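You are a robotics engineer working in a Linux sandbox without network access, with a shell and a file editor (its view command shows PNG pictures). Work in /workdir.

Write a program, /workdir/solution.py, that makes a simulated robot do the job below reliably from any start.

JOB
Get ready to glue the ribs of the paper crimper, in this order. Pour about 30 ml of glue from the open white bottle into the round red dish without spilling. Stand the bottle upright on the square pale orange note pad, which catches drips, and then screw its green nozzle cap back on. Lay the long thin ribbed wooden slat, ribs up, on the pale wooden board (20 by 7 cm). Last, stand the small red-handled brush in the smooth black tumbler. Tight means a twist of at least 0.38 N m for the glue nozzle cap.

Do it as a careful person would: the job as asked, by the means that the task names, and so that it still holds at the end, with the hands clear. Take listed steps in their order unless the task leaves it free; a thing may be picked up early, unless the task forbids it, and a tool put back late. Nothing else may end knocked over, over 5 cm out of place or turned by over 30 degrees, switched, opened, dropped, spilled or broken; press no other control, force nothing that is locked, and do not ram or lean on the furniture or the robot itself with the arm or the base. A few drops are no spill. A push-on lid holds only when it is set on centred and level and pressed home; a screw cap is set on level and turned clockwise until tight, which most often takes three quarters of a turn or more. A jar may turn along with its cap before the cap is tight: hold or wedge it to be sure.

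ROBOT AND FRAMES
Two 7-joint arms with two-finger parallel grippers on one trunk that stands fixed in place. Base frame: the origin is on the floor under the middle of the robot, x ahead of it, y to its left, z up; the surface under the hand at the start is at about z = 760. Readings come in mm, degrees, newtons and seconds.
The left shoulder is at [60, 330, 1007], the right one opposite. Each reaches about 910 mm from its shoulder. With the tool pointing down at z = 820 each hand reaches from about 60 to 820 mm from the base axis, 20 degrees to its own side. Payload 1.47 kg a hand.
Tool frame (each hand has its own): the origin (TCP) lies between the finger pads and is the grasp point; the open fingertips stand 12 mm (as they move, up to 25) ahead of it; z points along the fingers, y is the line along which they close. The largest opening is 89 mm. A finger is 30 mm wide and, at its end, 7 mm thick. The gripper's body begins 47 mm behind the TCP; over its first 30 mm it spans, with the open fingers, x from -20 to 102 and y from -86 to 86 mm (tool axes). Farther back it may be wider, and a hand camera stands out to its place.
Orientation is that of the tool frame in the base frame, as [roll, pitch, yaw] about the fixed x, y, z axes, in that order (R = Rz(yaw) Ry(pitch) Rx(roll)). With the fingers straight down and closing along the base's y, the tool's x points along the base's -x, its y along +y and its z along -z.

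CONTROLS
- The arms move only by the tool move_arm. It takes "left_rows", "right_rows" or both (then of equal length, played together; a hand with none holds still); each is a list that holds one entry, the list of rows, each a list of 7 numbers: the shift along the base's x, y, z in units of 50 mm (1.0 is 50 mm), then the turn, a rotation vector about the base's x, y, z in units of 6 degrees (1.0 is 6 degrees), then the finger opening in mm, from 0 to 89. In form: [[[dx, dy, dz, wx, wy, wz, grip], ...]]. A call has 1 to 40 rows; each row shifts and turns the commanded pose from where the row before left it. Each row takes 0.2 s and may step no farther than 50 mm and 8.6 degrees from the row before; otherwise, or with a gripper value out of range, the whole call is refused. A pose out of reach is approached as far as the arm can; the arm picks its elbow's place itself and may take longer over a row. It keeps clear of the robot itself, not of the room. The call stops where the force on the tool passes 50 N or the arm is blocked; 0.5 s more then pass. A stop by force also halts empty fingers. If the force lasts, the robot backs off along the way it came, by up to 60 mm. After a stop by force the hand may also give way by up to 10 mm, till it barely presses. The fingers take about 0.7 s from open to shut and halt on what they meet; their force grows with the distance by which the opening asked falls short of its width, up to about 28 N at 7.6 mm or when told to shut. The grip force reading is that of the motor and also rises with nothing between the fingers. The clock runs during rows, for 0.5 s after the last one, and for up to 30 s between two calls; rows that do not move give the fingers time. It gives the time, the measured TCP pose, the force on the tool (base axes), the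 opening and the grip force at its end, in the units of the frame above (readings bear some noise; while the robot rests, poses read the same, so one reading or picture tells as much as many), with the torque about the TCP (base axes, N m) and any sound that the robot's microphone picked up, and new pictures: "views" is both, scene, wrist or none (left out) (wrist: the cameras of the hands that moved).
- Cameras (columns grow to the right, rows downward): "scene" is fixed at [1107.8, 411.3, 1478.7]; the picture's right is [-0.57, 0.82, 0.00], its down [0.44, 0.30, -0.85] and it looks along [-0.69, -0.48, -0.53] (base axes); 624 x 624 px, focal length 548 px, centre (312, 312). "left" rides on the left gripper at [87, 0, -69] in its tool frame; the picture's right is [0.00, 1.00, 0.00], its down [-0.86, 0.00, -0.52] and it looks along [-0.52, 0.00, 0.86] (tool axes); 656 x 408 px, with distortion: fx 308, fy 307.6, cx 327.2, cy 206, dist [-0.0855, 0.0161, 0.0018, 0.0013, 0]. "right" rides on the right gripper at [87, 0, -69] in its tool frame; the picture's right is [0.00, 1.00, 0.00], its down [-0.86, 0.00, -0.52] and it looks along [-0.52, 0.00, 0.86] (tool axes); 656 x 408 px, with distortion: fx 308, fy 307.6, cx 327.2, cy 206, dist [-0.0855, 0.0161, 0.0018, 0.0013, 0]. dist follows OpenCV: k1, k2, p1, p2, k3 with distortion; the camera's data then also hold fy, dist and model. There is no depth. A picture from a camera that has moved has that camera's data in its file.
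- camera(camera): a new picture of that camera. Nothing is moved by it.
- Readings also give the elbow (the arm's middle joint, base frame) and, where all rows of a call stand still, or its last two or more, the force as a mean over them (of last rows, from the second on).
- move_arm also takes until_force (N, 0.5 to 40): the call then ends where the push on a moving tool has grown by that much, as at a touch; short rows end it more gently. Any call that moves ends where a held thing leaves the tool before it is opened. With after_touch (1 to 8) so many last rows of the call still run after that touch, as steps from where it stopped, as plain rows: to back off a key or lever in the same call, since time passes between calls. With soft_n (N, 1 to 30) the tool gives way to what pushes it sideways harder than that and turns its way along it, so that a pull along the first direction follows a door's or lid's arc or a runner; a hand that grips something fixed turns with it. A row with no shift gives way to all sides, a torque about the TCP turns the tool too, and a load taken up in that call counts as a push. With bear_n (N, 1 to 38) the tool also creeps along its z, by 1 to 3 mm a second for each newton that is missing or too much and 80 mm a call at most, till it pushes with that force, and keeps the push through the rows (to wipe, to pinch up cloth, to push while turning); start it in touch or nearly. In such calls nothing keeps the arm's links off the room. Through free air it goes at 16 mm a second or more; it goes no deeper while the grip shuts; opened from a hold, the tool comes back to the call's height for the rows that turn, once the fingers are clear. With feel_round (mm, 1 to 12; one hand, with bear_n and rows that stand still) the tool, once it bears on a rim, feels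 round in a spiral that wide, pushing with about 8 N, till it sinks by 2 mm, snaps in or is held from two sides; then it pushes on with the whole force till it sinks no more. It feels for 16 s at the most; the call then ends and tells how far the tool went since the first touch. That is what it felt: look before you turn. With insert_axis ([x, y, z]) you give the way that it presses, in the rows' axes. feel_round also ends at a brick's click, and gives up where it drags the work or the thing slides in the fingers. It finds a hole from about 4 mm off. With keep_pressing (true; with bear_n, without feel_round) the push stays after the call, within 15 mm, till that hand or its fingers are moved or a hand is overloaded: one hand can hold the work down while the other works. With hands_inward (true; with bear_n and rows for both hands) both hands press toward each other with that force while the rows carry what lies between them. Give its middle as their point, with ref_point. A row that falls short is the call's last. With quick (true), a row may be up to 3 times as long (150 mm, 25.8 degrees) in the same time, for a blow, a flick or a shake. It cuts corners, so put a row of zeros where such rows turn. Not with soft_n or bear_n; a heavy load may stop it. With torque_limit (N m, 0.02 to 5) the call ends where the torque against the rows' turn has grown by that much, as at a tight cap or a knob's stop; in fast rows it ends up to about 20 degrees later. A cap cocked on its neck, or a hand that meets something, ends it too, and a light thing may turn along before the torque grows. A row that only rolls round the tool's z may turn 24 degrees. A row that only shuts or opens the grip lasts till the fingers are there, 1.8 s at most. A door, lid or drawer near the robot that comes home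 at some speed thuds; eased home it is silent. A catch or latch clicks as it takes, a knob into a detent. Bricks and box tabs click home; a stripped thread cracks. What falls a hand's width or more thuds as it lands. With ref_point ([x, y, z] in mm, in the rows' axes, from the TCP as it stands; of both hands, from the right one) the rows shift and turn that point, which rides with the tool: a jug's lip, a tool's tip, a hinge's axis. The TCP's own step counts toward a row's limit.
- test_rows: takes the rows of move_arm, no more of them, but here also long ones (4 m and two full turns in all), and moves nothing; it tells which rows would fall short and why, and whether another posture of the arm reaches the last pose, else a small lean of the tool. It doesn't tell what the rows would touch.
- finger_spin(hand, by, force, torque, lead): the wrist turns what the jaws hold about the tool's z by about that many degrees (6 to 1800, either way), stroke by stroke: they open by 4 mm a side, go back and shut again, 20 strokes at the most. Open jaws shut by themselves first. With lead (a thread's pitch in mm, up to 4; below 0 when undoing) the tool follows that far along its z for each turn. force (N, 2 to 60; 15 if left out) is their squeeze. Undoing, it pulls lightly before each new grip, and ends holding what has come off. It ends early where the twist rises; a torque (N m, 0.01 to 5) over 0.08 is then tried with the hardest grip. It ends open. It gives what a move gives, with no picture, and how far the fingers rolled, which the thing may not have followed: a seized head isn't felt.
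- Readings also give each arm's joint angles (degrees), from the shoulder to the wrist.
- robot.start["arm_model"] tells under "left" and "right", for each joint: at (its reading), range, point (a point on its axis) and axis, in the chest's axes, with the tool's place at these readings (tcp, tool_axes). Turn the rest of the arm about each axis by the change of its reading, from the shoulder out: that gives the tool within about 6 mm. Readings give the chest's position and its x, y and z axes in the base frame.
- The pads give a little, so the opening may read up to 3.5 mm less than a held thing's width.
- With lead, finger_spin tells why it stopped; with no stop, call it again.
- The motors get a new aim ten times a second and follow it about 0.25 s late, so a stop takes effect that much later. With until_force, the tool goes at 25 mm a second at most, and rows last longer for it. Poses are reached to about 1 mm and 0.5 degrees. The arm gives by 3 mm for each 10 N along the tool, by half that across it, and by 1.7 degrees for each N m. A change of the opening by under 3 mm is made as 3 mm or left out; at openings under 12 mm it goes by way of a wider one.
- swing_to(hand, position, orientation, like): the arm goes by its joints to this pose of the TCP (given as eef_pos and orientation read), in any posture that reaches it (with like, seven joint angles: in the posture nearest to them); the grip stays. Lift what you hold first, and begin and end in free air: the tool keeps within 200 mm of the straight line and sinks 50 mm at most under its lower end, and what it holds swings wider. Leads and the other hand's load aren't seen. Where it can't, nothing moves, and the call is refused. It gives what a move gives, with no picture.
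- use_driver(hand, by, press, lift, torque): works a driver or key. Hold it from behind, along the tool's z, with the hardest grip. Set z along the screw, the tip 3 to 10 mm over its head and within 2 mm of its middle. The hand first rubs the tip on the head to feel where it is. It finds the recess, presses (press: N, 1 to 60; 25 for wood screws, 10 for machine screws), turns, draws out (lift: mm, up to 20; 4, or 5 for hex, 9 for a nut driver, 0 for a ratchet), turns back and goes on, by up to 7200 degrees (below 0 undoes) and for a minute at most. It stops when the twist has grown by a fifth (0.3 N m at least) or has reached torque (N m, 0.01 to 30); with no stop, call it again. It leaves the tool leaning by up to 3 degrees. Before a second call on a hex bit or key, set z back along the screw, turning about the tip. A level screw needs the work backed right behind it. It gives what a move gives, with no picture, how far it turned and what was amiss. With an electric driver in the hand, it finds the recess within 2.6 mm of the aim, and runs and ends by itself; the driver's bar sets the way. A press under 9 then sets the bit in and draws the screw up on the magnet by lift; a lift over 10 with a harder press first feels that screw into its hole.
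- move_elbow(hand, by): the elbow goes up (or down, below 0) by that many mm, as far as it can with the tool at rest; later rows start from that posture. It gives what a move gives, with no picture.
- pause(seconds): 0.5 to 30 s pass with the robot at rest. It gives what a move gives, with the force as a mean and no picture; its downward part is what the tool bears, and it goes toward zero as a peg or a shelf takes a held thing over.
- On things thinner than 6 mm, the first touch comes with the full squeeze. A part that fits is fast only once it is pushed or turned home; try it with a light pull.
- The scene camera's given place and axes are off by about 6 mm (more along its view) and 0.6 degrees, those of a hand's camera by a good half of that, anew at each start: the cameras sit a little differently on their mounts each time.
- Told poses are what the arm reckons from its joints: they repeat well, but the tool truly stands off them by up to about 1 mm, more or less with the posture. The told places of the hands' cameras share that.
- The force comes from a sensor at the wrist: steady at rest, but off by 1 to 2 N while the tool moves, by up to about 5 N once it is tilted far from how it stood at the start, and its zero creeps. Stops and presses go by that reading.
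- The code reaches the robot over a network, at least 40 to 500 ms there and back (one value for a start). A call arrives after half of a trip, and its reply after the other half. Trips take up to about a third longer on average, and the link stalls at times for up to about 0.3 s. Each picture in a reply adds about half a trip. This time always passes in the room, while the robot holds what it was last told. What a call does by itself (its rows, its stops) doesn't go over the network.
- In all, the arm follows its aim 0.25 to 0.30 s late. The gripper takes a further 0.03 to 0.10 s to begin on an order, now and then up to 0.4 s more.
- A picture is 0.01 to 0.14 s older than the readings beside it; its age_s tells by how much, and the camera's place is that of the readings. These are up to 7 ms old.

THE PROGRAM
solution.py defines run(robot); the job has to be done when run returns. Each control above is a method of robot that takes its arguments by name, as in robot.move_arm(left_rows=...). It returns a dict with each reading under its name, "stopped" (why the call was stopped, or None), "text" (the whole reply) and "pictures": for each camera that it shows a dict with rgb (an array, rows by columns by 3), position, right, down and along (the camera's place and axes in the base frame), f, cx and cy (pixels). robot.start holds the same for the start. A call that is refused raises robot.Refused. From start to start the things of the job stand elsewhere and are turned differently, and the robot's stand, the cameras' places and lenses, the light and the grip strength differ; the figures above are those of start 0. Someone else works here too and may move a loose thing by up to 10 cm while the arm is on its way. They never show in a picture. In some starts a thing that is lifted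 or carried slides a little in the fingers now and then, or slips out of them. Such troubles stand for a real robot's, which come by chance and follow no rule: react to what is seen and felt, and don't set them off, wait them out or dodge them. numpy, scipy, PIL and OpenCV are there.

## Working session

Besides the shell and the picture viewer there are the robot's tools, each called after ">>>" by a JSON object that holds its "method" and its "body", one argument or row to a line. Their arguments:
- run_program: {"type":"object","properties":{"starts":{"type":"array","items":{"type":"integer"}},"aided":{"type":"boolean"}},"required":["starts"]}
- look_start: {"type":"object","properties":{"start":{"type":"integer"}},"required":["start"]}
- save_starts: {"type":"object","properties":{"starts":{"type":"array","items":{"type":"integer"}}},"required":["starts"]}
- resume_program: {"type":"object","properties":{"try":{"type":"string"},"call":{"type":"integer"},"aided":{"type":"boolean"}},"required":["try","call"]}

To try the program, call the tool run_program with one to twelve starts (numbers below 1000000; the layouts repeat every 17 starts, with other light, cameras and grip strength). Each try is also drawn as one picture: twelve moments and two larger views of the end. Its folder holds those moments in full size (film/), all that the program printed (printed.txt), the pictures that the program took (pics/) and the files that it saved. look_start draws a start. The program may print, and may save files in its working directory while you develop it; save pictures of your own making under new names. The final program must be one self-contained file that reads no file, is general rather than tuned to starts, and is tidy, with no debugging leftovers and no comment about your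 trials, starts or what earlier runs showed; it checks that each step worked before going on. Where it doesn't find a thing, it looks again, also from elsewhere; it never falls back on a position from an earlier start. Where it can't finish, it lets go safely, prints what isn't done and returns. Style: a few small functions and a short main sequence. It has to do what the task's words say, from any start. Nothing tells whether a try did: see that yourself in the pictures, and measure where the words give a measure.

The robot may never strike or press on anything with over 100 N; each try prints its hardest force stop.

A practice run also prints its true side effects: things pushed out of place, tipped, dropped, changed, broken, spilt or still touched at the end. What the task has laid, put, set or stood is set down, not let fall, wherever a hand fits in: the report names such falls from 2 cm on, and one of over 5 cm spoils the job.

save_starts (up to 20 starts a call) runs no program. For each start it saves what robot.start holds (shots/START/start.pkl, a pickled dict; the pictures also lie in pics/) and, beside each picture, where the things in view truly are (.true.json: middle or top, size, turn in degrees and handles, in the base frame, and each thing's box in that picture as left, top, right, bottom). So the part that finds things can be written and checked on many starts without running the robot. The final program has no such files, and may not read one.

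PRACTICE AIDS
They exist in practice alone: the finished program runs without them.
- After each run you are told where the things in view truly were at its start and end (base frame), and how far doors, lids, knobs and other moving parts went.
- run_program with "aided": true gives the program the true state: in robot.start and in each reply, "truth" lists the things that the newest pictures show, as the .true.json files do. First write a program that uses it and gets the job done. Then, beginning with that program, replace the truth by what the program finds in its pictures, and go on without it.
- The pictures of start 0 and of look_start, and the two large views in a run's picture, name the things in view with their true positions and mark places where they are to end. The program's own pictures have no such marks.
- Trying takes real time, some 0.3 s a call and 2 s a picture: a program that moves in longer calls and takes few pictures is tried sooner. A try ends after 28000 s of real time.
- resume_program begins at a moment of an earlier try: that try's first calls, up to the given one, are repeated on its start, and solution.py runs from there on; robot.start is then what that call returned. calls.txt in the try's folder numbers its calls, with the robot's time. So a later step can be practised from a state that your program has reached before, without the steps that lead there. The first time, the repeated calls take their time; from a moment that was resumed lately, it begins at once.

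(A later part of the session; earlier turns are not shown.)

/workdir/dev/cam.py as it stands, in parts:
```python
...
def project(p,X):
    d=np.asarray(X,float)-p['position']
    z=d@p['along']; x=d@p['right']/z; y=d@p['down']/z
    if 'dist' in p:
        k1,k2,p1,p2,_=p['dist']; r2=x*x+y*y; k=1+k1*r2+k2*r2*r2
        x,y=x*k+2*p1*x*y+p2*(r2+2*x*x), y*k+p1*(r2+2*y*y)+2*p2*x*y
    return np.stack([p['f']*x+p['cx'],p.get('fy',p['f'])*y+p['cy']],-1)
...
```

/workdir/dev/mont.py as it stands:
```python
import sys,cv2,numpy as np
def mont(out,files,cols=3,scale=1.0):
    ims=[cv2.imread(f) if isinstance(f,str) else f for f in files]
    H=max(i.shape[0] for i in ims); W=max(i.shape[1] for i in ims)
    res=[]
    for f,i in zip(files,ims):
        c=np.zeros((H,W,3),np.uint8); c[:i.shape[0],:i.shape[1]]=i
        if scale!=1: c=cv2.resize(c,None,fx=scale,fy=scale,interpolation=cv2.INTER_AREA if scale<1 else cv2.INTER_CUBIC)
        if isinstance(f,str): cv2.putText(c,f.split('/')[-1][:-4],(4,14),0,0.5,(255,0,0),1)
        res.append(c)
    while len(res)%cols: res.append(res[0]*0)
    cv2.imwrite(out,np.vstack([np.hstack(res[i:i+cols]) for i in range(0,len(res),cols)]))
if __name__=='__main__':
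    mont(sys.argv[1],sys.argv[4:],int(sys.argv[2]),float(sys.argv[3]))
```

```bash
cd /workdir; for r in 006_start22 006_start23; do echo == $r; sed 's/stopped in row.*\["/["/' runs/$r/printed.txt | cut -c1-420; done; ls runs/006_start23
```

```text
== 006_start22
cap grip right t 28.7 [410.3, -49.3, 786.5] [180.0, -0.1, 50.0] F [0.0, -0.1, 0.3] T [0.01, 0.0, 0.01] w 29.6 27.8 q [52.6, 14.3, -13.6, 133.2, 6.1, 32.9, -15.7] None []
{'name': 'glue nozzle cap', 'centre': [409.0, -51.0, 1006.0], 'size': [30.0, 30.0, 46.0], 'yaw': 90.0, 'tilt': 0, 'foot_top_z': [983.0, 1029.0]}
Plan(cost=np.float64(1.8282054830398586), hand='left', choice={'side': np.int64(0), 'skew': np.int64(0), 'pitch': np.int64(18)}, joints=array([ 82.82877617,  54.95460274, -40.53150179,  58.02826402,
       -18.69485222, 130.9320315 , 126.38213812]), last=array([ 85.79255638,  56.03947753, -37.36374915,  92.10244895,
       -10.69076662,  99.84608154, 141.37736771]))
hold left t 42.5 [370.8, 94.2, 812.3] [-179.8, -72.0, 92.6] F [0.0, -0.2, -0.6] T [0.09, 0.01, 0.01] w 40.0 27.8 q [85.2, 55.4, -36.4, 92.3, -11.4, 99.8, 141.9] None []
{'name': 'white glue bottle', 'centre': [370.0, 104.0, 823.0], 'size': [58.0, 40.0, 126.0], 'yaw': 94.0, 'tilt': 0, 'foot_top_z': [760.0, 886.0]}
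Plan(cost=np.float64(1.570027556138944), hand='right', choice={'side': np.int64(0)}, joints=array([  7.11026971,  17.46051668,  54.90384657,  95.9466641 ,
       -14.77657855,  74.31133346, -28.19655403]), last=array([ 14.78668746,  19.29805372,  44.43621671, 106.02706222,
       -15.3695025 ,  60.83074927,  17.18863023]))
over right t 48.3 [370.3, 104.1, 921.7] [-179.9, -0.1, 93.0] F [0.4, 0.0, 0.4] T [0.01, 0.07, 0.0] w 29.6 27.3 q [8.1, 22.1, 52.4, 105.9, -19.6, 61.6, -25.0] None []
{'name': 'glue nozzle cap', 'centre': [370.0, 103.0, 918.0], 'size': [30.0, 30.0, 46.0], 'yaw': 135.0, 'tilt': 0, 'foot_top_z': [895.0, 941.0]} {'name': 'white glue bottle', 'centre': [370.0, 104.0, 823.0], 'size': [58.0, 40.0, 126.0], 'yaw': 94.0, 'tilt': 0, 'foot_top_z': [760.0, 886.0]}
start right t 51.3 [368.8, 104.9, 922.5] [179.8, -0.2, 137.8] F [0.3, 0.3, 0.1] T [-0.04, 0.05, 0.0] w 29.6 27.9 q [1.5, 26.2, 61.3, 105.6, -25.5, 63.3, -65.7] None []
touch right t 54.6 [369.5, 104.3, 903.2] [179.8, -0.2, 137.8] F [0.5, -0.5, 0.8] T [0.0, 0.01, 0.0] w 29.6 28.1 q [2.4, 27.5, 59.8, 107.2, -27.0, 60.8, -64.8] ["stopped in row 13 (right hand): the force on the tool changed by as much as was asked; the commanded pose now lies on the row's line, as far along as the tool got"]
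touch left t 54.6 [370.5, 94.2, 812.2] [-179.9, -72.0, 92.7] F [0.1, 0.3, 0.0] T [0.01, 0.03, 0.04] w 40.0 28.3 q [85.2, 55.4, -36.4, 92.3, -11.4, 99.9, 142.0] ["stopped in row 13 (right hand): the force on the tool changed by as much as was asked; the commanded pose now lies on the row's line, as far along as the tool got"]
{'name': 'glue nozzle cap', 'centre': [370.0, 104.0, 900.0], 'size': [30.0, 30.0, 46.0], 'yaw': -180.0, 'tilt': 0, 'foot_top_z': [876.0, 923.0]} {'name': 'white glue bottle', 'centre': [370.0, 104.0, 823.0], 'size': [58.0, 40.0, 126.0], 'yaw': 94.0, 'tilt': 0, 'foot_top_z': [760.0, 886.0]}
stroke0 right t 58.5 [370.2, 104.8, 902.2] [179.9, 0.0, 48.0] F [1.2, -1.5, 4.9] T [0.08, -0.13, 0.02] w 29.6 27.9 q [16.6, 20.7, 42.4, 107.5, -16.4, 58.0, 17.9] None []
{'name': 'glue nozzle cap', 'centre': [370.0, 104.0, 899.0], 'size': [30.0, 30.0, 46.0], 'yaw': 90.0, 'tilt': 0, 'foot_top_z': [875.0, 922.0]} {'name': 'white glue bottle', 'centre': [370.0, 104.0, 823.0], 'size': [58.0, 40.0, 126.0], 'yaw': 94.0, 'tilt': 0, 'foot_top_z': [760.0, 886.0]}
back right t 63.2 [369.5, 105.0, 899.8] [179.9, 0.3, 138.3] F [-0.1, 0.1, 0.3] T [0.0, -0.01, 0.0] w 38.3 0.1 q [4.0, 27.1, 58.1, 107.2, -26.7, 60.4, -65.4] None []
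regrip right t 64.4 [368.8, 104.6, 899.3] [179.9, 0.2, 138.2] F [0.5, 0.0, 0.3] T [0.02, 0.03, 0.01] w 29.3 27.6 q [4.0, 27.1, 58.0, 107.3, -26.7, 60.4, -65.3] None []
stroke1 right t 68.2 [370.1, 105.0, 898.3] [-180.0, -0.1, 47.9] F [0.5, -0.6, 4.2] T [-0.13, 0.06, 0.03] w 29.3 28.2 q [17.7, 20.6, 40.9, 107.9, -16.0, 57.2, 17.6] None []
{'name': 'glue nozzle cap', 'centre': [369.0, 104.0, 898.0], 'size': [30.0, 30.0, 46.0], 'yaw': 0.0, 'tilt': 0, 'foot_top_z': [874.0, 921.0]} {'name': 'white glue bottle', 'centre': [370.0, 104.0, 823.0], 'size': [58.0, 40.0, 126.0], 'yaw': 94.0, 'tilt': 0, 'foot_top_z': [760.0, 886.0]}
back right t 72.8 [369.3, 104.5, 895.0] [179.9, 0.1, 138.2] F [-0.2, 0.0, -0.3] T [0.0, -0.02, 0.01] w 38.3 0.0 q [6.1, 26.0, 55.2, 107.8, -24.9, 59.1, -66.5] None []
regrip right t 74.0 [368.8, 104.5, 894.2] [-179.7, 0.4, 138.2] F [0.7, 0.4, 0.0] T [0.03, 0.01, 0.02] w 29.3 28.0 q [6.6, 26.4, 54.9, 107.3, -25.2, 59.7, -66.3] None []
stroke2 right t 77.8 [369.7, 104.9, 893.2] [-179.9, -0.3, 58.0] F [0.5, 0.4, 0.1] T [0.03, 0.0, -0.18] w 29.3 28.0 q [18.3, 20.6, 40.1, 108.6, -15.7, 56.0, 7.3] stopped in row 15 (right hand): the torque grew by the amount asked; the commanded pose is now the measured one ['stopped in row 15 (right hand): the torque grew by the amount asked; the commanded pose is now the measured one']
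{'name': 'glue nozzle cap', 'centre': [369.0, 104.0, 897.0], 'size': [30.0, 30.0, 46.0], 'yaw': -80.0, 'tilt': 0, 'foot_top_z': [874.0, 920.0]} {'name': 'white glue bottle', 'centre': [370.0, 104.0, 823.0], 'size': [58.0, 40.0, 126.0], 'yaw': 93.0, 'tilt': 0, 'foot_top_z': [760.0, 886.0]}
{'name': 'glue nozzle cap', 'centre': [370.0, 104.0, 897.0], 'size': [30.0, 30.0, 46.0], 'yaw': -80.0, 'tilt': 0, 'foot_top_z': [874.0, 920.0]} {'name': 'white glue bottle', 'centre': [370.0, 104.0, 823.0], 'size': [58.0, 40.0, 126.0], 'yaw': 93.0, 'tilt': 0, 'foot_top_z': [760.0, 886.0]}
Plan(cost=np.float64(6.74148735235185), hand='left', choice={'side': np.int64(0), 'along': np.int64(30), 'lean': np.int64(12), 'end': np.int64(0), 'slide': np.int64(0), 'high': np.int64(170)}, joints=array([ -3.8186132 ,  51.63780005,  47.43377918,  45.39354036,
       -24.74176953,  87.70669936, 117.97023138]), last=array([  3.04203031,  38.18414547,  55.07098593,  74.57320486,
       -22.88061034,  73.19258845, 139.25192802]))
near left t 100.2 [700.5, 68.1, 790.6] [-179.9, 11.5, 90.2] F [0.0, 0.5, -0.3] T [-0.09, -0.01, 0.0] w 36.0 0.0 q [-3.7, 60.3, 38.8, 67.1, -26.1, 58.1, 120.9] None ['taken']
touch left t 102.1 [701.0, 67.5, 786.4] [180.0, 11.5, 90.2] F [0.1, 0.6, 0.3] T [-0.08, 0.03, 0.0] w 36.0 0.2 q [-3.5, 60.7, 38.4, 67.0, -26.0, 57.7, 120.9] ["stopped in row 6 (left hand): the force on the tool changed by as much as was asked; the commanded pose now lies on the row's line, as far along as the tool got"]
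backed left t 103.0 [701.1, 67.9, 787.4] [180.0, 11.6, 90.2] F [0.1, 0.6, 0.1] T [-0.07, 0.02, 0.0] w 36.0 0.0 q [-3.5, 60.6, 38.5, 67.0, -26.0, 57.8, 120.8] None []
grip left t 104.2 [701.1, 67.9, 787.3] [180.0, 11.6, 90.2] F [0.2, 0.6, 0.2] T [-0.08, 0.03, 0.01] w 19.7 27.5 q [-3.5, 60.6, 38.5, 67.0, -26.0, 57.7, 120.8] None []
lift left t 106.4 [700.6, 68.3, 930.2] [179.9, 12.1, 90.2] F [-0.1, 0.4, -0.1] T [-0.05, 0.0, -0.01] w 19.7 28.2 q [-1.8, 51.5, 39.7, 57.6, -19.9, 73.8, 119.2] None []
{'name': 'three-rib crimper slat', 'centre': [702.0, 38.0, 907.0], 'size': [292.0, 20.0, 5.0], 'yaw': 90.0, 'tilt': 1, 'foot_top_z': [903.0, 910.0]}
{'name': 'three-rib crimper slat', 'centre': [527.0, -140.0, 905.0], 'size': [292.0, 20.0, 5.0], 'yaw': 85.0, 'tilt': 1, 'foot_top_z': [901.0, 909.0]}
down left t 112.6 [528.9, -110.9, 799.1] [179.9, 12.1, 85.0] F [-0.1, 0.1, 0.2] T [0.0, -0.01, 0.0] w 19.7 27.6 q [8.8, 48.5, 40.8, 90.2, -27.3, 45.6, 140.6] ["stopped in row 5 (left hand): the force on the tool changed by as much as was asked; the commanded pose now lies on the row's line, as far along as the tool got"]
787.3
{'name': 'three-rib crimper slat', 'centre': [526.0, -141.0, 774.0], 'size': [292.0, 20.0, 5.0], 'yaw': 85.0, 'tilt': 0, 'foot_top_z': [772.0, 777.0]} {'name': 'scrap board', 'centre': [527.0, -140.0, 766.0], 'size': [200.0, 60.0, 12.0], 'yaw': 85.0, 'tilt': 0, 'foot_top_z': [760.0, 772.0]}
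Plan(cost=np.float64(0.2382830137158879), hand='left', choice={'side': np.int64(180), 'lean': np.int64(10), 'heading': np.int64(30)}, joints=array([ 15.16571905,  22.61617672,  49.33038153,  90.99191852,
        -9.99155993,  67.60949657, -47.41814967]), last=array([ 45.78421263,  38.55158349,  19.79196978,  85.05293597,
       -91.06708439,  92.40989776, -57.81328481]))
touch left t 128.7 [356.8, -188.2, 793.9] [179.9, -10.3, -112.3] F [0.4, 0.5, 0.4] T [-0.11, 0.03, 0.0] w 35.7 0.2 q [24.9, 40.0, 37.7, 102.7, -22.6, 40.3, -40.9] ["stopped in row 3 (left hand): the force on the tool changed by as much as was asked; the commanded pose now lies on the row's line, as far along as the tool got"]
grip left t 131.5 [355.0, -188.6, 796.2] [179.9, -10.2, -111.8] F [0.5, 0.4, 0.0] T [-0.06, 0.08, -0.01] w 0.0 23.4 q [25.0, 39.6, 37.7, 102.9, -22.4, 40.3, -40.4] None []
{'name': 'glue brush', 'centre': [374.0, -252.0, 765.0], 'size': [165.0, 16.0, 10.0], 'yaw': 100.0, 'tilt': 0, 'foot_top_z': [760.0, 770.0]}
{'name': 'glue brush', 'centre': [374.0, -252.0, 765.0], 'size': [165.0, 16.0, 10.0], 'yaw': 100.0, 'tilt': 0, 'foot_top_z': [760.0, 770.0]}
down left t 143.3 [617.0, -56.5, 899.7] [179.3, 79.9, -150.6] F [0.4, -0.7, 0.2] T [-0.03, 0.03, 0.09] w 0.0 22.6 q [44.4, 48.9, 14.5, 84.1, -94.4, 86.2, -49.0] None []
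{'name': 'glue brush', 'centre': [374.0, -252.0, 765.0], 'size': [165.0, 16.0, 10.0], 'yaw': 100.0, 'tilt': 0, 'foot_top_z': [760.0, 770.0]}
{'name': 'glue brush', 'centre': [374.0, -252.0, 765.0], 'size': [165.0, 16.0, 10.0], 'yaw': 100.0, 'tilt': 0, 'foot_top_z': [760.0, 770.0]} {'name': 'black tumbler', 'centre': [631.0, -50.0, 823.0], 'size': [74.0, 72.0, 125.0], 'yaw': -77.0, 'tilt': 0, 'foot_top_z': [760.0, 885.0]}
== 006_start23
cap grip right t 31.3 [409.9, -0.2, 785.7] [-179.7, 0.1, 50.1] F [0.1, 0.0, 0.0] T [-0.01, 0.0, 0.0] w 29.5 27.8 q [41.4, 18.8, 1.9, 125.9, -0.5, 35.4, -6.5] None []
{'name': 'glue nozzle cap', 'centre': [410.0, 0.0, 1008.0], 'size': [30.0, 30.0, 46.0], 'yaw': 90.0, 'tilt': 0, 'foot_top_z': [985.0, 1031.0]}
Plan(cost=np.float64(2.449069162043661), hand='left', choice={'side': np.int64(180), 'skew': np.int64(-10), 'pitch': np.int64(15)}, joints=array([  33.65282304,  -59.67019994,  -58.20878183,  165.37866342,
         34.74745439,   53.96742847, -106.48736168]), last=array([  87.59107192,  -69.10679512, -107.90733135,  163.05712881,
         43.94144506,   12.21310861, -147.3303288 ]))
hold left t 44.9 [365.2, 145.2, 811.8] [179.4, -75.0, -76.2] F [-0.8, -1.3, 0.2] T [0.09, -0.03, 0.14] w 39.2 27.5 q [86.9, -71.1, -108.7, 163.7, 38.7, 10.4, -143.4] None []
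{'name': 'white glue bottle', 'centre': [367.0, 136.0, 823.0], 'size': [58.0, 40.0, 126.0], 'yaw': 113.0, 'tilt': 0, 'foot_top_z': [760.0, 886.0]}
Plan(cost=np.float64(0.21230713646110377), hand='right', choice={'side': np.int64(180)}, joints=array([ 19.66186404,  21.1891903 ,  45.27815484,  89.18558463,
       -15.34343544,  76.04748204, -36.2816644 ]), last=array([ 25.85558659,  22.6147523 ,  35.81972662,  99.6475213 ,
       -14.69915698,  62.4750256 ,   8.43877857]))
over right t 51.1 [365.9, 137.4, 922.6] [179.8, -0.3, 103.0] F [0.2, 0.0, 0.0] T [0.0, 0.03, 0.0] w 29.3 26.6 q [21.0, 24.1, 42.0, 99.7, -17.9, 62.7, -34.3] None []
{'name': 'glue nozzle cap', 'centre': [366.0, 137.0, 924.0], 'size': [30.0, 30.0, 46.0], 'yaw': 153.0, 'tilt': 2, 'foot_top_z': [901.0, 948.0]} {'name': 'white glue bottle', 'centre': [367.0, 136.0, 823.0], 'size': [58.0, 40.0, 126.0], 'yaw': 113.0, 'tilt': 0, 'foot_top_z': [760.0, 886.0]}
start right t 53.6 [367.2, 136.5, 922.8] [179.8, 0.1, 147.9] F [0.0, 0.0, 0.1] T [0.0, 0.01, 0.0] w 29.3 27.1 q [15.3, 26.7, 49.2, 99.3, -22.4, 64.2, -76.5] None []
touch right t 57.3 [367.5, 135.8, 897.7] [179.9, 0.3, 147.8] F [0.4, 0.5, 0.2] T [-0.09, -0.02, 0.0] w 29.3 26.0 q [16.0, 28.3, 48.0, 101.3, -24.1, 61.0, -75.3] ["stopped in row 15 (right hand): the force on the tool changed by as much as was asked; the commanded pose now lies on the row's line, as far along as the tool got"]
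touch left t 57.3 [365.0, 145.4, 811.9] [179.3, -74.8, -76.0] F [0.0, -1.0, 0.5] T [0.14, 0.0, 0.02] w 39.2 28.1 q [86.9, -71.0, -108.6, 163.8, 38.8, 10.4, -143.3] ["stopped in row 15 (right hand): the force on the tool changed by as much as was asked; the commanded pose now lies on the row's line, as far along as the tool got"]
{'name': 'glue nozzle cap', 'centre': [368.0, 136.0, 900.0], 'size': [30.0, 30.0, 46.0], 'yaw': -162.0, 'tilt': 0, 'foot_top_z': [876.0, 923.0]} {'name': 'white glue bottle', 'centre': [367.0, 136.0, 823.0], 'size': [58.0, 40.0, 126.0], 'yaw': 113.0, 'tilt': 0, 'foot_top_z': [760.0, 886.0]}
stroke0 right t 61.5 [367.2, 135.8, 896.6] [-179.8, 0.2, 58.2] F [-1.4, -1.4, 4.3] T [-0.29, 0.17, 0.01] w 29.3 26.5 q [28.9, 23.8, 32.0, 101.5, -14.3, 59.0, 7.9] None []
{'name': 'glue nozzle cap', 'centre': [367.0, 136.0, 899.0], 'size': [30.0, 30.0, 46.0], 'yaw': 108.0, 'tilt': 0, 'foot_top_z': [875.0, 922.0]} {'name': 'white glue bottle', 'centre': [367.0, 136.0, 823.0], 'size': [58.0, 40.0, 126.0], 'yaw': 113.0, 'tilt': 0, 'foot_top_z': [760.0, 886.0]}
back right t 66.3 [367.5, 135.7, 894.6] [179.8, -0.2, 148.2] F [0.2, -0.2, 0.0] T [0.04, 0.02, 0.0] w 37.9 0.1 q [16.8, 28.0, 46.7, 101.7, -23.0, 60.1, -76.5] None []
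regrip right t 67.3 [367.6, 135.7, 894.6] [-179.9, -0.6, 148.1] F [-0.1, 0.3, 0.4] T [0.03, 0.0, 0.0] w 29.5 28.1 q [16.7, 28.3, 46.7, 101.4, -22.6, 60.5, -76.7] None []
stroke1 right t 71.2 [367.6, 136.7, 893.7] [179.9, 0.0, 58.1] F [-0.9, -0.9, 4.7] T [0.13, 0.11, 0.03] w 29.5 28.4 q [30.2, 23.7, 30.5, 101.9, -14.0, 58.2, 7.9] None []
{'name': 'glue nozzle cap', 'centre': [367.0, 137.0, 898.0], 'size': [30.0, 30.0, 46.0], 'yaw': 18.0, 'tilt': 0, 'foot_top_z': [874.0, 921.0]} {'name': 'white glue bottle', 'centre': [367.0, 136.0, 823.0], 'size': [58.0, 40.0, 126.0], 'yaw': 113.0, 'tilt': 0, 'foot_top_z': [760.0, 886.0]}
back right t 75.9 [367.6, 135.9, 891.5] [179.5, 0.2, 147.9] F [0.0, 0.2, 0.1] T [-0.02, 0.0, -0.01] w 38.4 0.2 q [18.1, 27.6, 45.1, 102.2, -22.7, 59.1, -76.3] None []
regrip right t 76.9 [367.6, 135.9, 891.6] [179.6, 0.2, 147.9] F [-0.2, -0.3, 0.4] T [-0.03, 0.01, -0.01] w 28.8 28.1 q [18.1, 27.6, 45.0, 102.2, -22.7, 59.2, -76.2] None []
stroke2 right t 80.5 [367.2, 135.9, 890.6] [179.8, 0.1, 66.2] F [-0.5, 0.8, 0.2] T [-0.01, 0.04, -0.43] w 28.8 27.9 q [30.1, 23.9, 30.5, 102.1, -14.3, 57.9, 0.0] stopped in row 15 (right hand): the torque grew by the amount asked; the commanded pose is now the measured one ['stopped in row 15 (right hand): the torque grew by the amount asked; the commanded pose is now the measured one']
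{'name': 'glue nozzle cap', 'centre': [367.0, 136.0, 897.0], 'size': [30.0, 30.0, 46.0], 'yaw': -63.0, 'tilt': 0, 'foot_top_z': [874.0, 920.0]} {'name': 'white glue bottle', 'centre': [367.0, 136.0, 823.0], 'size': [58.0, 40.0, 126.0], 'yaw': 113.0, 'tilt': 0, 'foot_top_z': [760.0, 886.0]}
{'name': 'glue nozzle cap', 'centre': [367.0, 137.0, 897.0], 'size': [30.0, 30.0, 46.0], 'yaw': -64.0, 'tilt': 0, 'foot_top_z': [874.0, 920.0]} {'name': 'white glue bottle', 'centre': [367.0, 137.0, 823.0], 'size': [58.0, 40.0, 126.0], 'yaw': 112.0, 'tilt': 0, 'foot_top_z': [760.0, 886.0]}
Plan(cost=np.float64(0.5492992179746121), hand='right', choice={'side': np.int64(0), 'along': np.int64(-20), 'lean': np.int64(0), 'end': np.int64(0), 'slide': np.int64(0), 'high': np.int64(70)}, joints=array([ -4.13126465,  45.44343495,  48.30832389,  55.27228279,
       -32.1476316 ,  90.57923779, -50.27004004]), last=array([ -86.04399037,   12.32260756,   93.81865823,  109.79917217,
        -12.97751137,   71.47807106, -105.95135816]))
near right t 101.1 [666.4, -109.2, 791.5] [179.9, -0.1, 83.6] F [0.1, 0.3, 0.2] T [-0.04, 0.0, 0.0] w 35.1 0.0 q [-7.7, 53.7, 40.8, 78.6, -37.0, 61.1, -44.3] None ['taken']
touch right t 103.1 [666.2, -109.5, 784.4] [179.9, -0.1, 83.6] F [0.0, 0.4, 0.5] T [-0.04, 0.02, -0.01] w 35.6 0.2 q [-7.5, 54.3, 40.4, 78.7, -37.2, 60.5, -44.2] ["stopped in row 6 (right hand): the force on the tool changed by as much as was asked; the commanded pose now lies on the row's line, as far along as the tool got"]
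backed right t 104.0 [666.0, -109.9, 785.3] [179.9, -0.1, 83.6] F [0.0, 0.3, -0.2] T [-0.06, 0.0, 0.0] w 35.6 0.0 q [-7.6, 54.1, 40.5, 78.8, -37.1, 60.5, -44.2] None []
grip right t 105.0 [666.0, -109.9, 785.3] [179.9, -0.1, 83.6] F [0.1, 0.3, -0.1] T [-0.04, 0.0, 0.01] w 19.6 28.0 q [-7.6, 54.1, 40.5, 78.8, -37.2, 60.5, -44.2] None []
lift right t 106.2 [665.6, -110.3, 830.4] [-179.9, 0.0, 84.1] F [-0.1, 0.3, -0.4] T [-0.04, -0.02, 0.01] w 19.6 28.0 q [-8.1, 50.4, 42.1, 77.5, -34.7, 65.2, -46.1] None []
{'name': 'three-rib crimper slat', 'centre': [668.0, -91.0, 808.0], 'size': [292.0, 20.0, 5.0], 'yaw': 84.0, 'tilt': 0, 'foot_top_z': [805.0, 811.0]}
{'name': 'three-rib crimper slat', 'centre': [526.0, -296.0, 807.0], 'size': [292.0, 20.0, 5.0], 'yaw': 118.0, 'tilt': 0, 'foot_top_z': [804.0, 810.0]}
down right t 111.9 [535.9, -312.7, 797.6] [180.0, 0.0, 118.3] F [0.2, 0.1, 0.6] T [0.02, 0.05, 0.01] w 19.6 27.9 q [-52.3, 29.0, 55.8, 124.9, -35.5, 43.7, -91.2] ["stopped in row 5 (right hand): the force on the tool changed by as much as was asked; the commanded pose now lies on the row's line, as far along as the tool got"]
785.3
{'name': 'three-rib crimper slat', 'centre': [527.0, -296.0, 774.0], 'size': [292.0, 20.0, 5.0], 'yaw': 118.0, 'tilt': 0, 'foot_top_z': [772.0, 777.0]} {'name': 'scrap board', 'centre': [526.0, -296.0, 766.0], 'size': [200.0, 60.0, 12.0], 'yaw': 118.0, 'tilt': 0, 'foot_top_z': [760.0, 772.0]}
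Plan(cost=np.float64(0.9374072122011652), hand='right', choice={'side': np.int64(180), 'lean': np.int64(5), 'heading': np.int64(30)}, joints=array([-103.23184705,   72.76032785,  139.55127516,  145.36771428,
        -38.41206792,   94.76248126,   -6.12613999]), last=array([ -73.56512212,   -8.68601762,  121.7857606 ,  130.61042966,
       -152.50139514,   40.92194088,  -12.08967304]))
touch right t 129.2 [320.4, -268.4, 785.8] [179.9, -4.7, 61.3] F [0.3, -0.1, 0.4] T [0.03, 0.03, 0.01] w 35.6 0.0 q [-102.8, 70.4, 96.9, 165.0, -78.3, 68.2, 0.4] ["stopped in row 7 (right hand): the force on the tool changed by as much as was asked; the commanded pose now lies on the row's line, as far along as the tool got"]
grip right t 131.5 [320.4, -268.4, 788.3] [179.7, -4.9, 61.1] F [-0.1, 0.0, 0.3] T [0.03, -0.05, 0.0] w 16.0 27.7 q [-103.3, 70.6, 97.7, 165.3, -77.9, 68.3, 0.4] None []
{'name': 'glue brush', 'centre': [344.0, -222.0, 1027.0], 'size': [165.0, 16.0, 10.0], 'yaw': -119.0, 'tilt': 0, 'foot_top_z': [1021.0, 1033.0]}
{'name': 'glue brush', 'centre': [561.0, 128.0, 999.0], 'size': [165.0, 16.0, 10.0], 'yaw': -150.0, 'tilt': 92, 'foot_top_z': [916.0, 1081.0]}
down right t 144.6 [540.0, 115.2, 901.9] [-179.7, 85.1, -149.8] F [0.3, -0.4, 0.4] T [0.07, -0.05, 0.1] w 16.0 27.6 q [-86.1, -37.6, 132.2, 120.2, -154.4, 45.3, 11.6] ["stopped in row 15 (right hand): the force on the tool changed by as much as was asked; the commanded pose now lies on the row's line, as far along as the tool got"]
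{'name': 'glue brush', 'centre': [561.0, 128.0, 849.0], 'size': [165.0, 16.0, 10.0], 'yaw': -157.0, 'tilt': 91, 'foot_top_z': [766.0, 931.0]}
{'name': 'glue brush', 'centre': [553.0, 117.0, 843.0], 'size': [165.0, 16.0, 10.0], 'yaw': -153.0, 'tilt': 92, 'foot_top_z': [764.0, 922.0]} {'name': 'black tumbler', 'centre': [556.0, 125.0, 823.0], 'size': [74.0, 72.0, 125.0], 'yaw': 1.0, 'tilt': 0, 'foot_top_z': [760.0, 885.0]}
calls.txt
film
film.png
log.pkl
pics
printed.txt
solution.py
```

View /workdir/runs/006_start23/film.png

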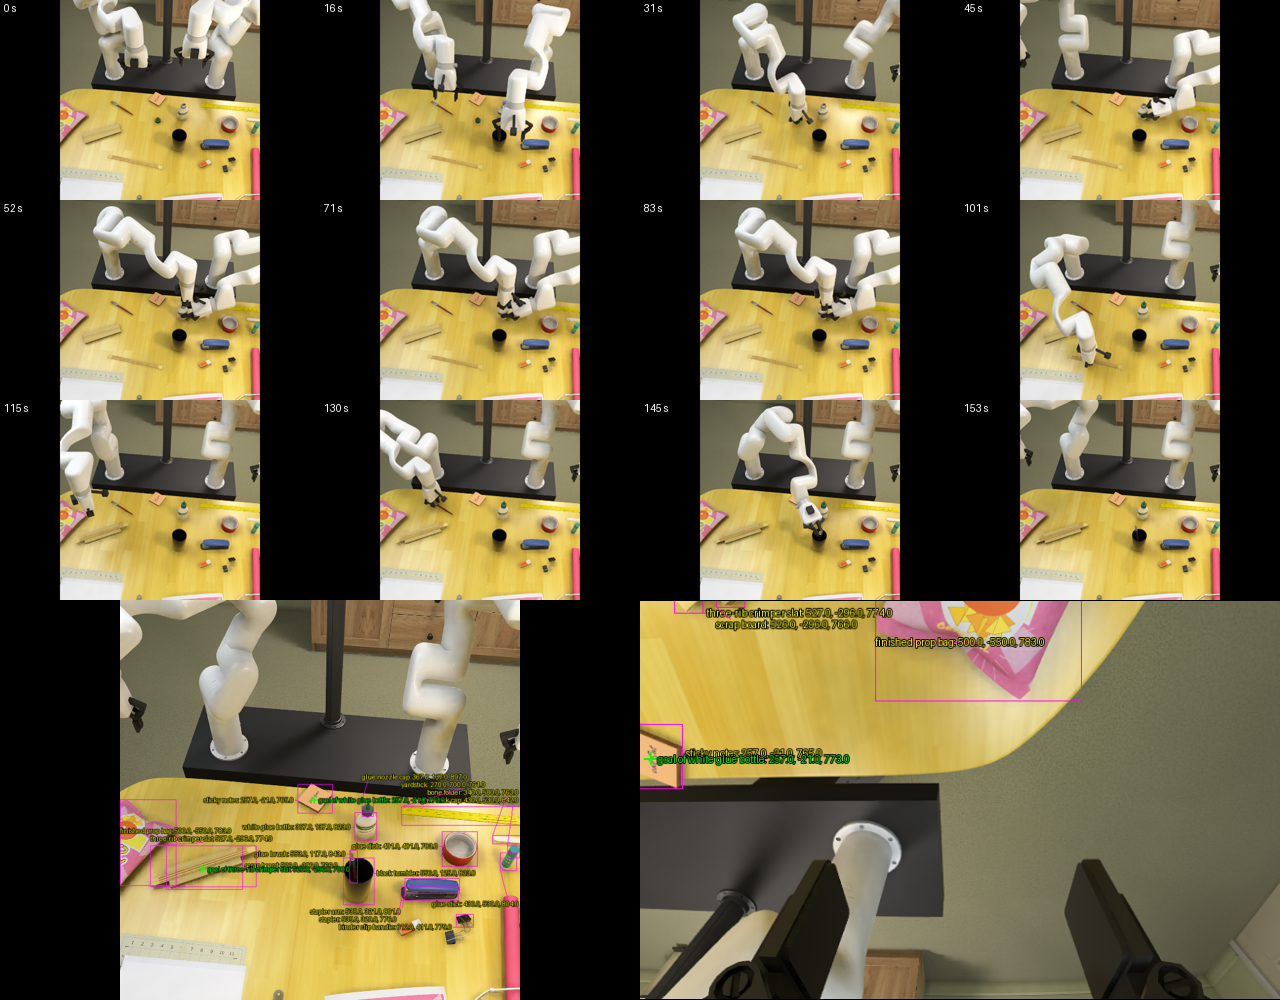

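```bash
cd /workdir; cat > dev/lg.py <<'E'
import pickle,sys,cv2,glob,numpy as np
sys.path.insert(0,'/workdir/dev')
from mont import mont
def load(run): return pickle.load(open(glob.glob(f'/workdir/runs/{run}*')[0]+'/log.pkl','rb'))
def lab(e,i=None):
    im=e['pic']['rgb'][:,:,::-1].copy(); cv2.putText(im,f"{i} {e['tag']} {e['cam']}",(4,16),0,0.55,(255,0,0),2); return im
if __name__=='__main__':
    L=load(sys.argv[1]); pat=sys.argv[2].split(',')
    sel=[(i,e) for i,e in enumerate(L) if any(p in e['tag'] for p in pat) and e['cam']!='scene']
    mont('/workdir/my/m.png',[lab(e,i) for i,e in sel],int(sys.argv[3]),float(sys.argv[4]))
    if len(sys.argv)>5:
        for i,e in sel: print(i,e['tag'],e['reading']['time'],e['reading'][e['cam']+'_eef_pos'],e['truth'].get(sys.argv[5]))
E
python dev/lg.py 006_start22 brush,slat 4 0.7 brush
```

```text
29 slat hover 97.0 [701.0, 103.3, 1009.8] {'name': 'glue brush', 'centre': [336.0, -236.0, 765.0], 'size': [165.0, 16.0, 10.0], 'yaw': 68.0, 'tilt': 0, 'foot_top_z': [760.0, 770.0]}
30 slat pre 98.2 [701.1, 103.3, 951.0] {'name': 'glue brush', 'centre': [336.0, -236.0, 765.0], 'size': [165.0, 16.0, 10.0], 'yaw': 68.0, 'tilt': 0, 'foot_top_z': [760.0, 770.0]}
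31 slat near 100.2 [700.5, 68.1, 790.6] {'name': 'glue brush', 'centre': [336.0, -236.0, 765.0], 'size': [165.0, 16.0, 10.0], 'yaw': 68.0, 'tilt': 0, 'foot_top_z': [760.0, 770.0]}
32 slat grip 104.2 [701.1, 67.9, 787.3] {'name': 'glue brush', 'centre': [336.0, -236.0, 765.0], 'size': [165.0, 16.0, 10.0], 'yaw': 68.0, 'tilt': 0, 'foot_top_z': [760.0, 770.0]}
33 slat held 106.4 [700.6, 68.3, 930.2] {'name': 'glue brush', 'centre': [336.0, -236.0, 765.0], 'size': [165.0, 16.0, 10.0], 'yaw': 68.0, 'tilt': 0, 'foot_top_z': [760.0, 770.0]}
34 slat over 109.0 [530.8, -109.5, 930.3] {'name': 'glue brush', 'centre': [336.0, -236.0, 765.0], 'size': [165.0, 16.0, 10.0], 'yaw': 68.0, 'tilt': 0, 'foot_top_z': [760.0, 770.0]}
35 slat laid 116.6 [530.3, -101.6, 1011.2] {'name': 'glue brush', 'centre': [336.0, -236.0, 765.0], 'size': [165.0, 16.0, 10.0], 'yaw': 68.0, 'tilt': 0, 'foot_top_z': [760.0, 770.0]}
36 brush hover 124.3 [364.0, -165.9, 1010.0] {'name': 'glue brush', 'centre': [336.0, -236.0, 765.0], 'size': [165.0, 16.0, 10.0], 'yaw': 68.0, 'tilt': 0, 'foot_top_z': [760.0, 770.0]}
37 brush pre 125.6 [363.9, -167.4, 911.8] {'name': 'glue brush', 'centre': [336.0, -236.0, 765.0], 'size': [165.0, 16.0, 10.0], 'yaw': 68.0, 'tilt': 0, 'foot_top_z': [760.0, 770.0]}
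38 brush near 127.3 [356.3, -188.1, 794.0] {'name': 'glue brush', 'centre': [367.0, -251.0, 765.0], 'size': [165.0, 16.0, 10.0], 'yaw': 91.0, 'tilt': 0, 'foot_top_z': [760.0, 770.0]}
39 brush grip 131.5 [355.0, -188.6, 796.2] {'name': 'glue brush', 'centre': [374.0, -252.0, 765.0], 'size': [165.0, 16.0, 10.0], 'yaw': 100.0, 'tilt': 0, 'foot_top_z': [760.0, 770.0]}
40 brush held 133.8 [355.7, -186.9, 1050.1] {'name': 'glue brush', 'centre': [374.0, -252.0, 765.0], 'size': [165.0, 16.0, 10.0], 'yaw': 100.0, 'tilt': 0, 'foot_top_z': [760.0, 770.0]}
41 brush over 137.5 [618.1, -58.3, 1053.6] {'name': 'glue brush', 'centre': [374.0, -252.0, 765.0], 'size': [165.0, 16.0, 10.0], 'yaw': 100.0, 'tilt': 0, 'foot_top_z': [760.0, 770.0]}
43 brush in 139.6 [617.2, -56.6, 929.7] {'name': 'glue brush', 'centre': [374.0, -252.0, 765.0], 'size': [165.0, 16.0, 10.0], 'yaw': 100.0, 'tilt': 0, 'foot_top_z': [760.0, 770.0]}
45 brush stood 147.5 [574.9, -82.2, 1009.3] {'name': 'glue brush', 'centre': [374.0, -252.0, 765.0], 'size': [165.0, 16.0, 10.0], 'yaw': 100.0, 'tilt': 0, 'foot_top_z': [760.0, 770.0]}
```

View /workdir/my/m.png

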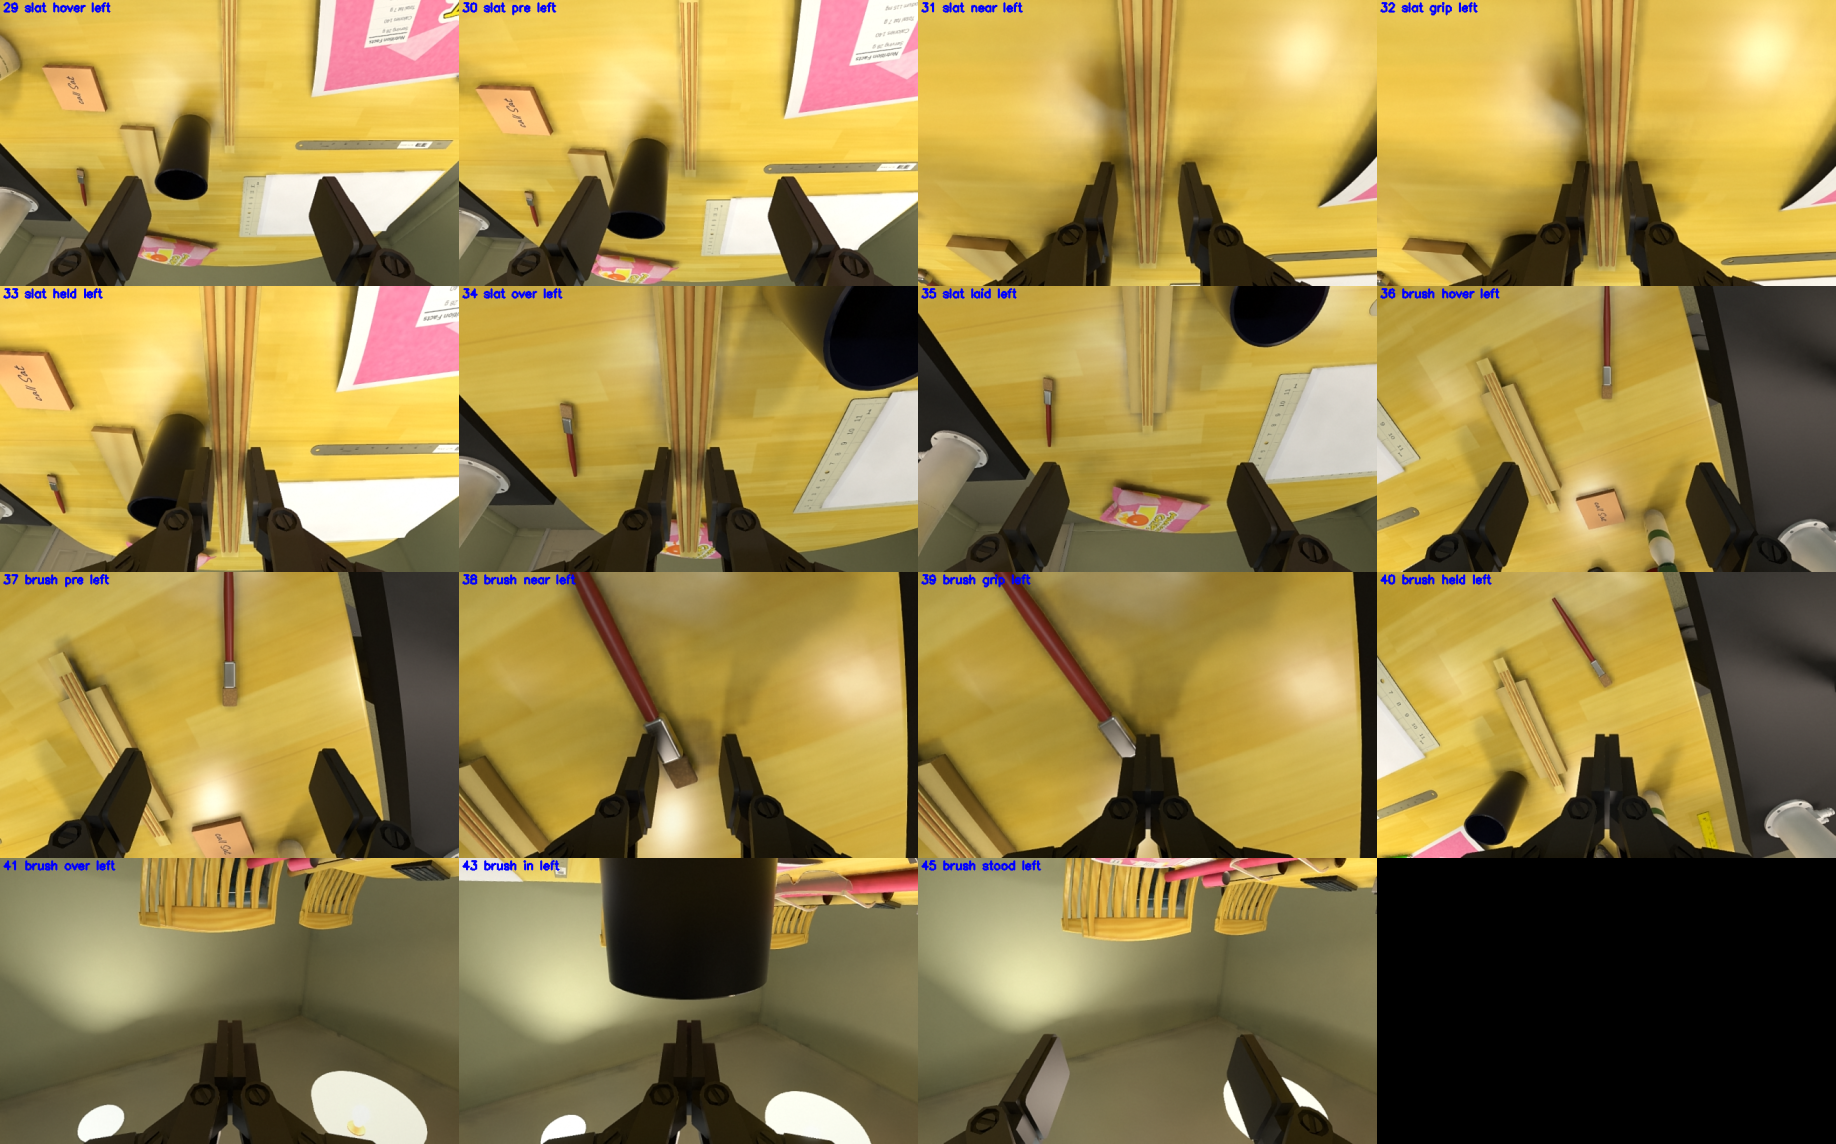

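```bash
cd /workdir; python dev/lg.py 006_start23 "cap ,bottle,neck" 4 0.72
```

```text
(no output)
```

View /workdir/my/m.png

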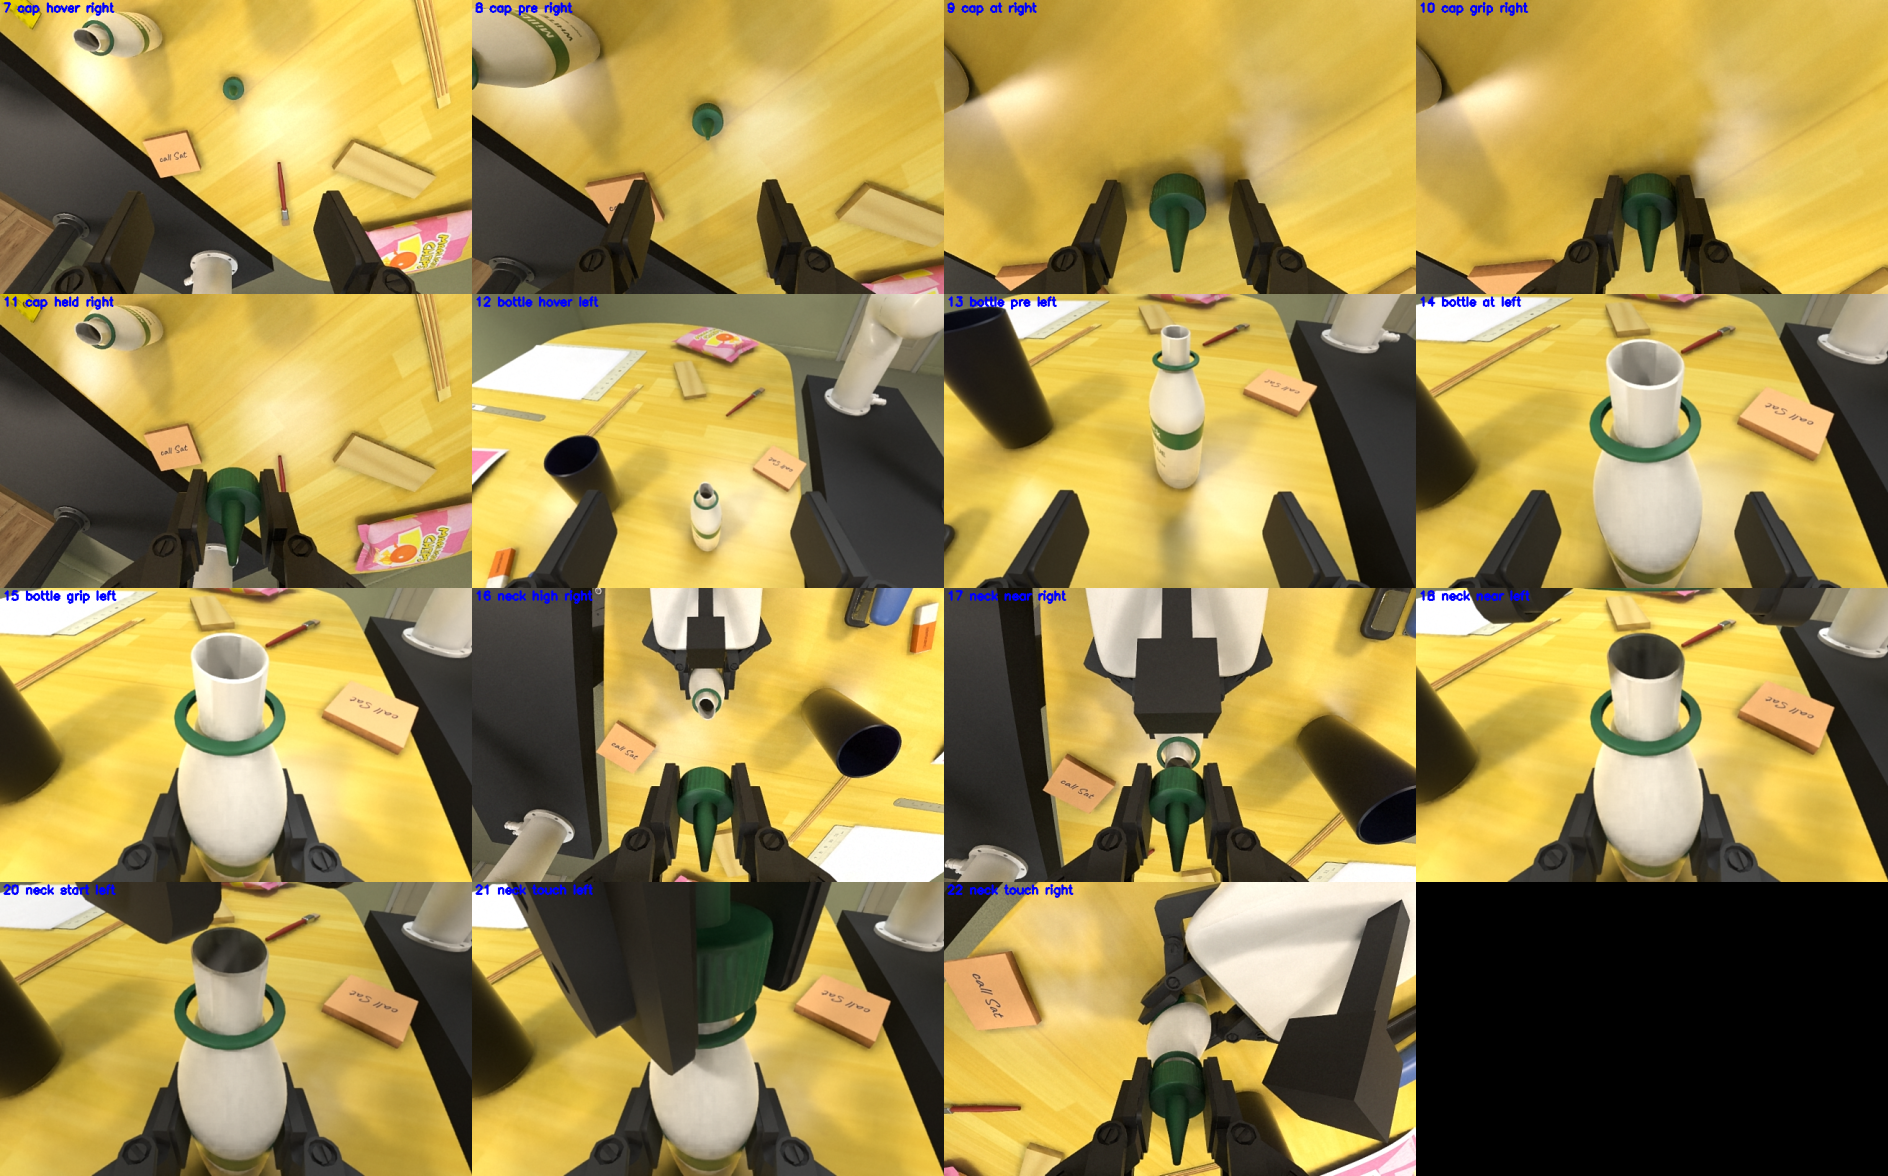

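```bash
cd /workdir; cat > dev/f1.py <<'E'
from lg import *
from cam import project
from scipy.spatial.transform import Rotation as Rot
ims=[]
for run in('006_start22','006_start23'):
    L=load(run)
    for e in L[:2]:
        p={k:(np.array(v) if isinstance(v,list) else v) for k,v in e['pic'].items()}; h=e['cam']
        if not ims: print({k:v for k,v in p.items() if k!='rgb'})
        o=np.array(e['reading'][h+'_eef_pos']); R=Rot.from_euler('xyz',e['reading'][h+'_orientation'],degrees=True).as_matrix()
        print(R.T@(p['position']-o),R.T@p['along'],R.T@p['right'],p['f'],p['cx'],p['cy'],p['dist'],e['reading'][h+'_width'])
        im=(255*(p['rgb'][:,:,::-1]/255.)**0.6).astype(np.uint8); S=3
        im=cv2.resize(im,None,fx=S,fy=S,interpolation=cv2.INTER_CUBIC)
        for x in(-15,15):
            for y in(44.4,51.4,-44.4,-51.4):
                for z in(12,0,-20):
                    u=project(p,o+R@[x,y,z]); cv2.circle(im,tuple(int((a+.5)*S) for a in u),2,(0,0,255),-1)
        ims.append(im[240*S:,40*S:620*S])
mont('/workdir/my/m.png',ims[:3],1)
E
python dev/f1.py
```

```text
{'position': array([ 330.4,  259.6, 1132.7]), 'right': array([ 4.1e-03, -1.0e+00, -7.0e-04]), 'down': array([-0.9998, -0.0041,  0.0183]), 'along': array([-1.830e-02,  5.000e-04, -9.998e-01]), 'f': 308.0, 'cx': 327.2, 'cy': 206.0, 'fy': 307.6, 'dist': array([-0.0855,  0.0161,  0.0018,  0.0013,  0.    ]), 'model': 'radial', 'age_s': 0.048}
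[ 8.68538707e+01 -5.75802038e-02 -6.84757025e+01] [-5.17241100e-01 -5.63875875e-04  8.55801675e-01] [1.76099667e-04 1.00000822e+00 9.11188325e-04] 308.0 327.2 206.0 [-0.0855  0.0161  0.0018  0.0013  0.    ] 88.7
[ 87.68636659   0.16272916 -70.23876873] [-5.16859498e-01  1.05727481e-04  8.56102931e-01] [1.41387956e-03 1.00000367e+00 6.82638959e-04] 308.0 327.2 206.0 [-0.0855  0.0161  0.0018  0.0013  0.    ] 88.7
[ 87.07273165   0.23095737 -68.97750403] [-5.16069380e-01  7.54351207e-04  8.56558735e-01] [-0.00226293  0.9999974  -0.00225411] 308.0 327.2 206.0 [-0.0855  0.0161  0.0018  0.0013  0.    ] 88.8
[ 87.88368156   0.22067365 -70.55423317] [-5.17128639e-01  8.12109934e-04  8.55876931e-01] [-7.94598474e-05  1.00000698e+00 -9.84179539e-04] 308.0 327.2 206.0 [-0.0855  0.0161  0.0018  0.0013  0.    ] 88.8
```

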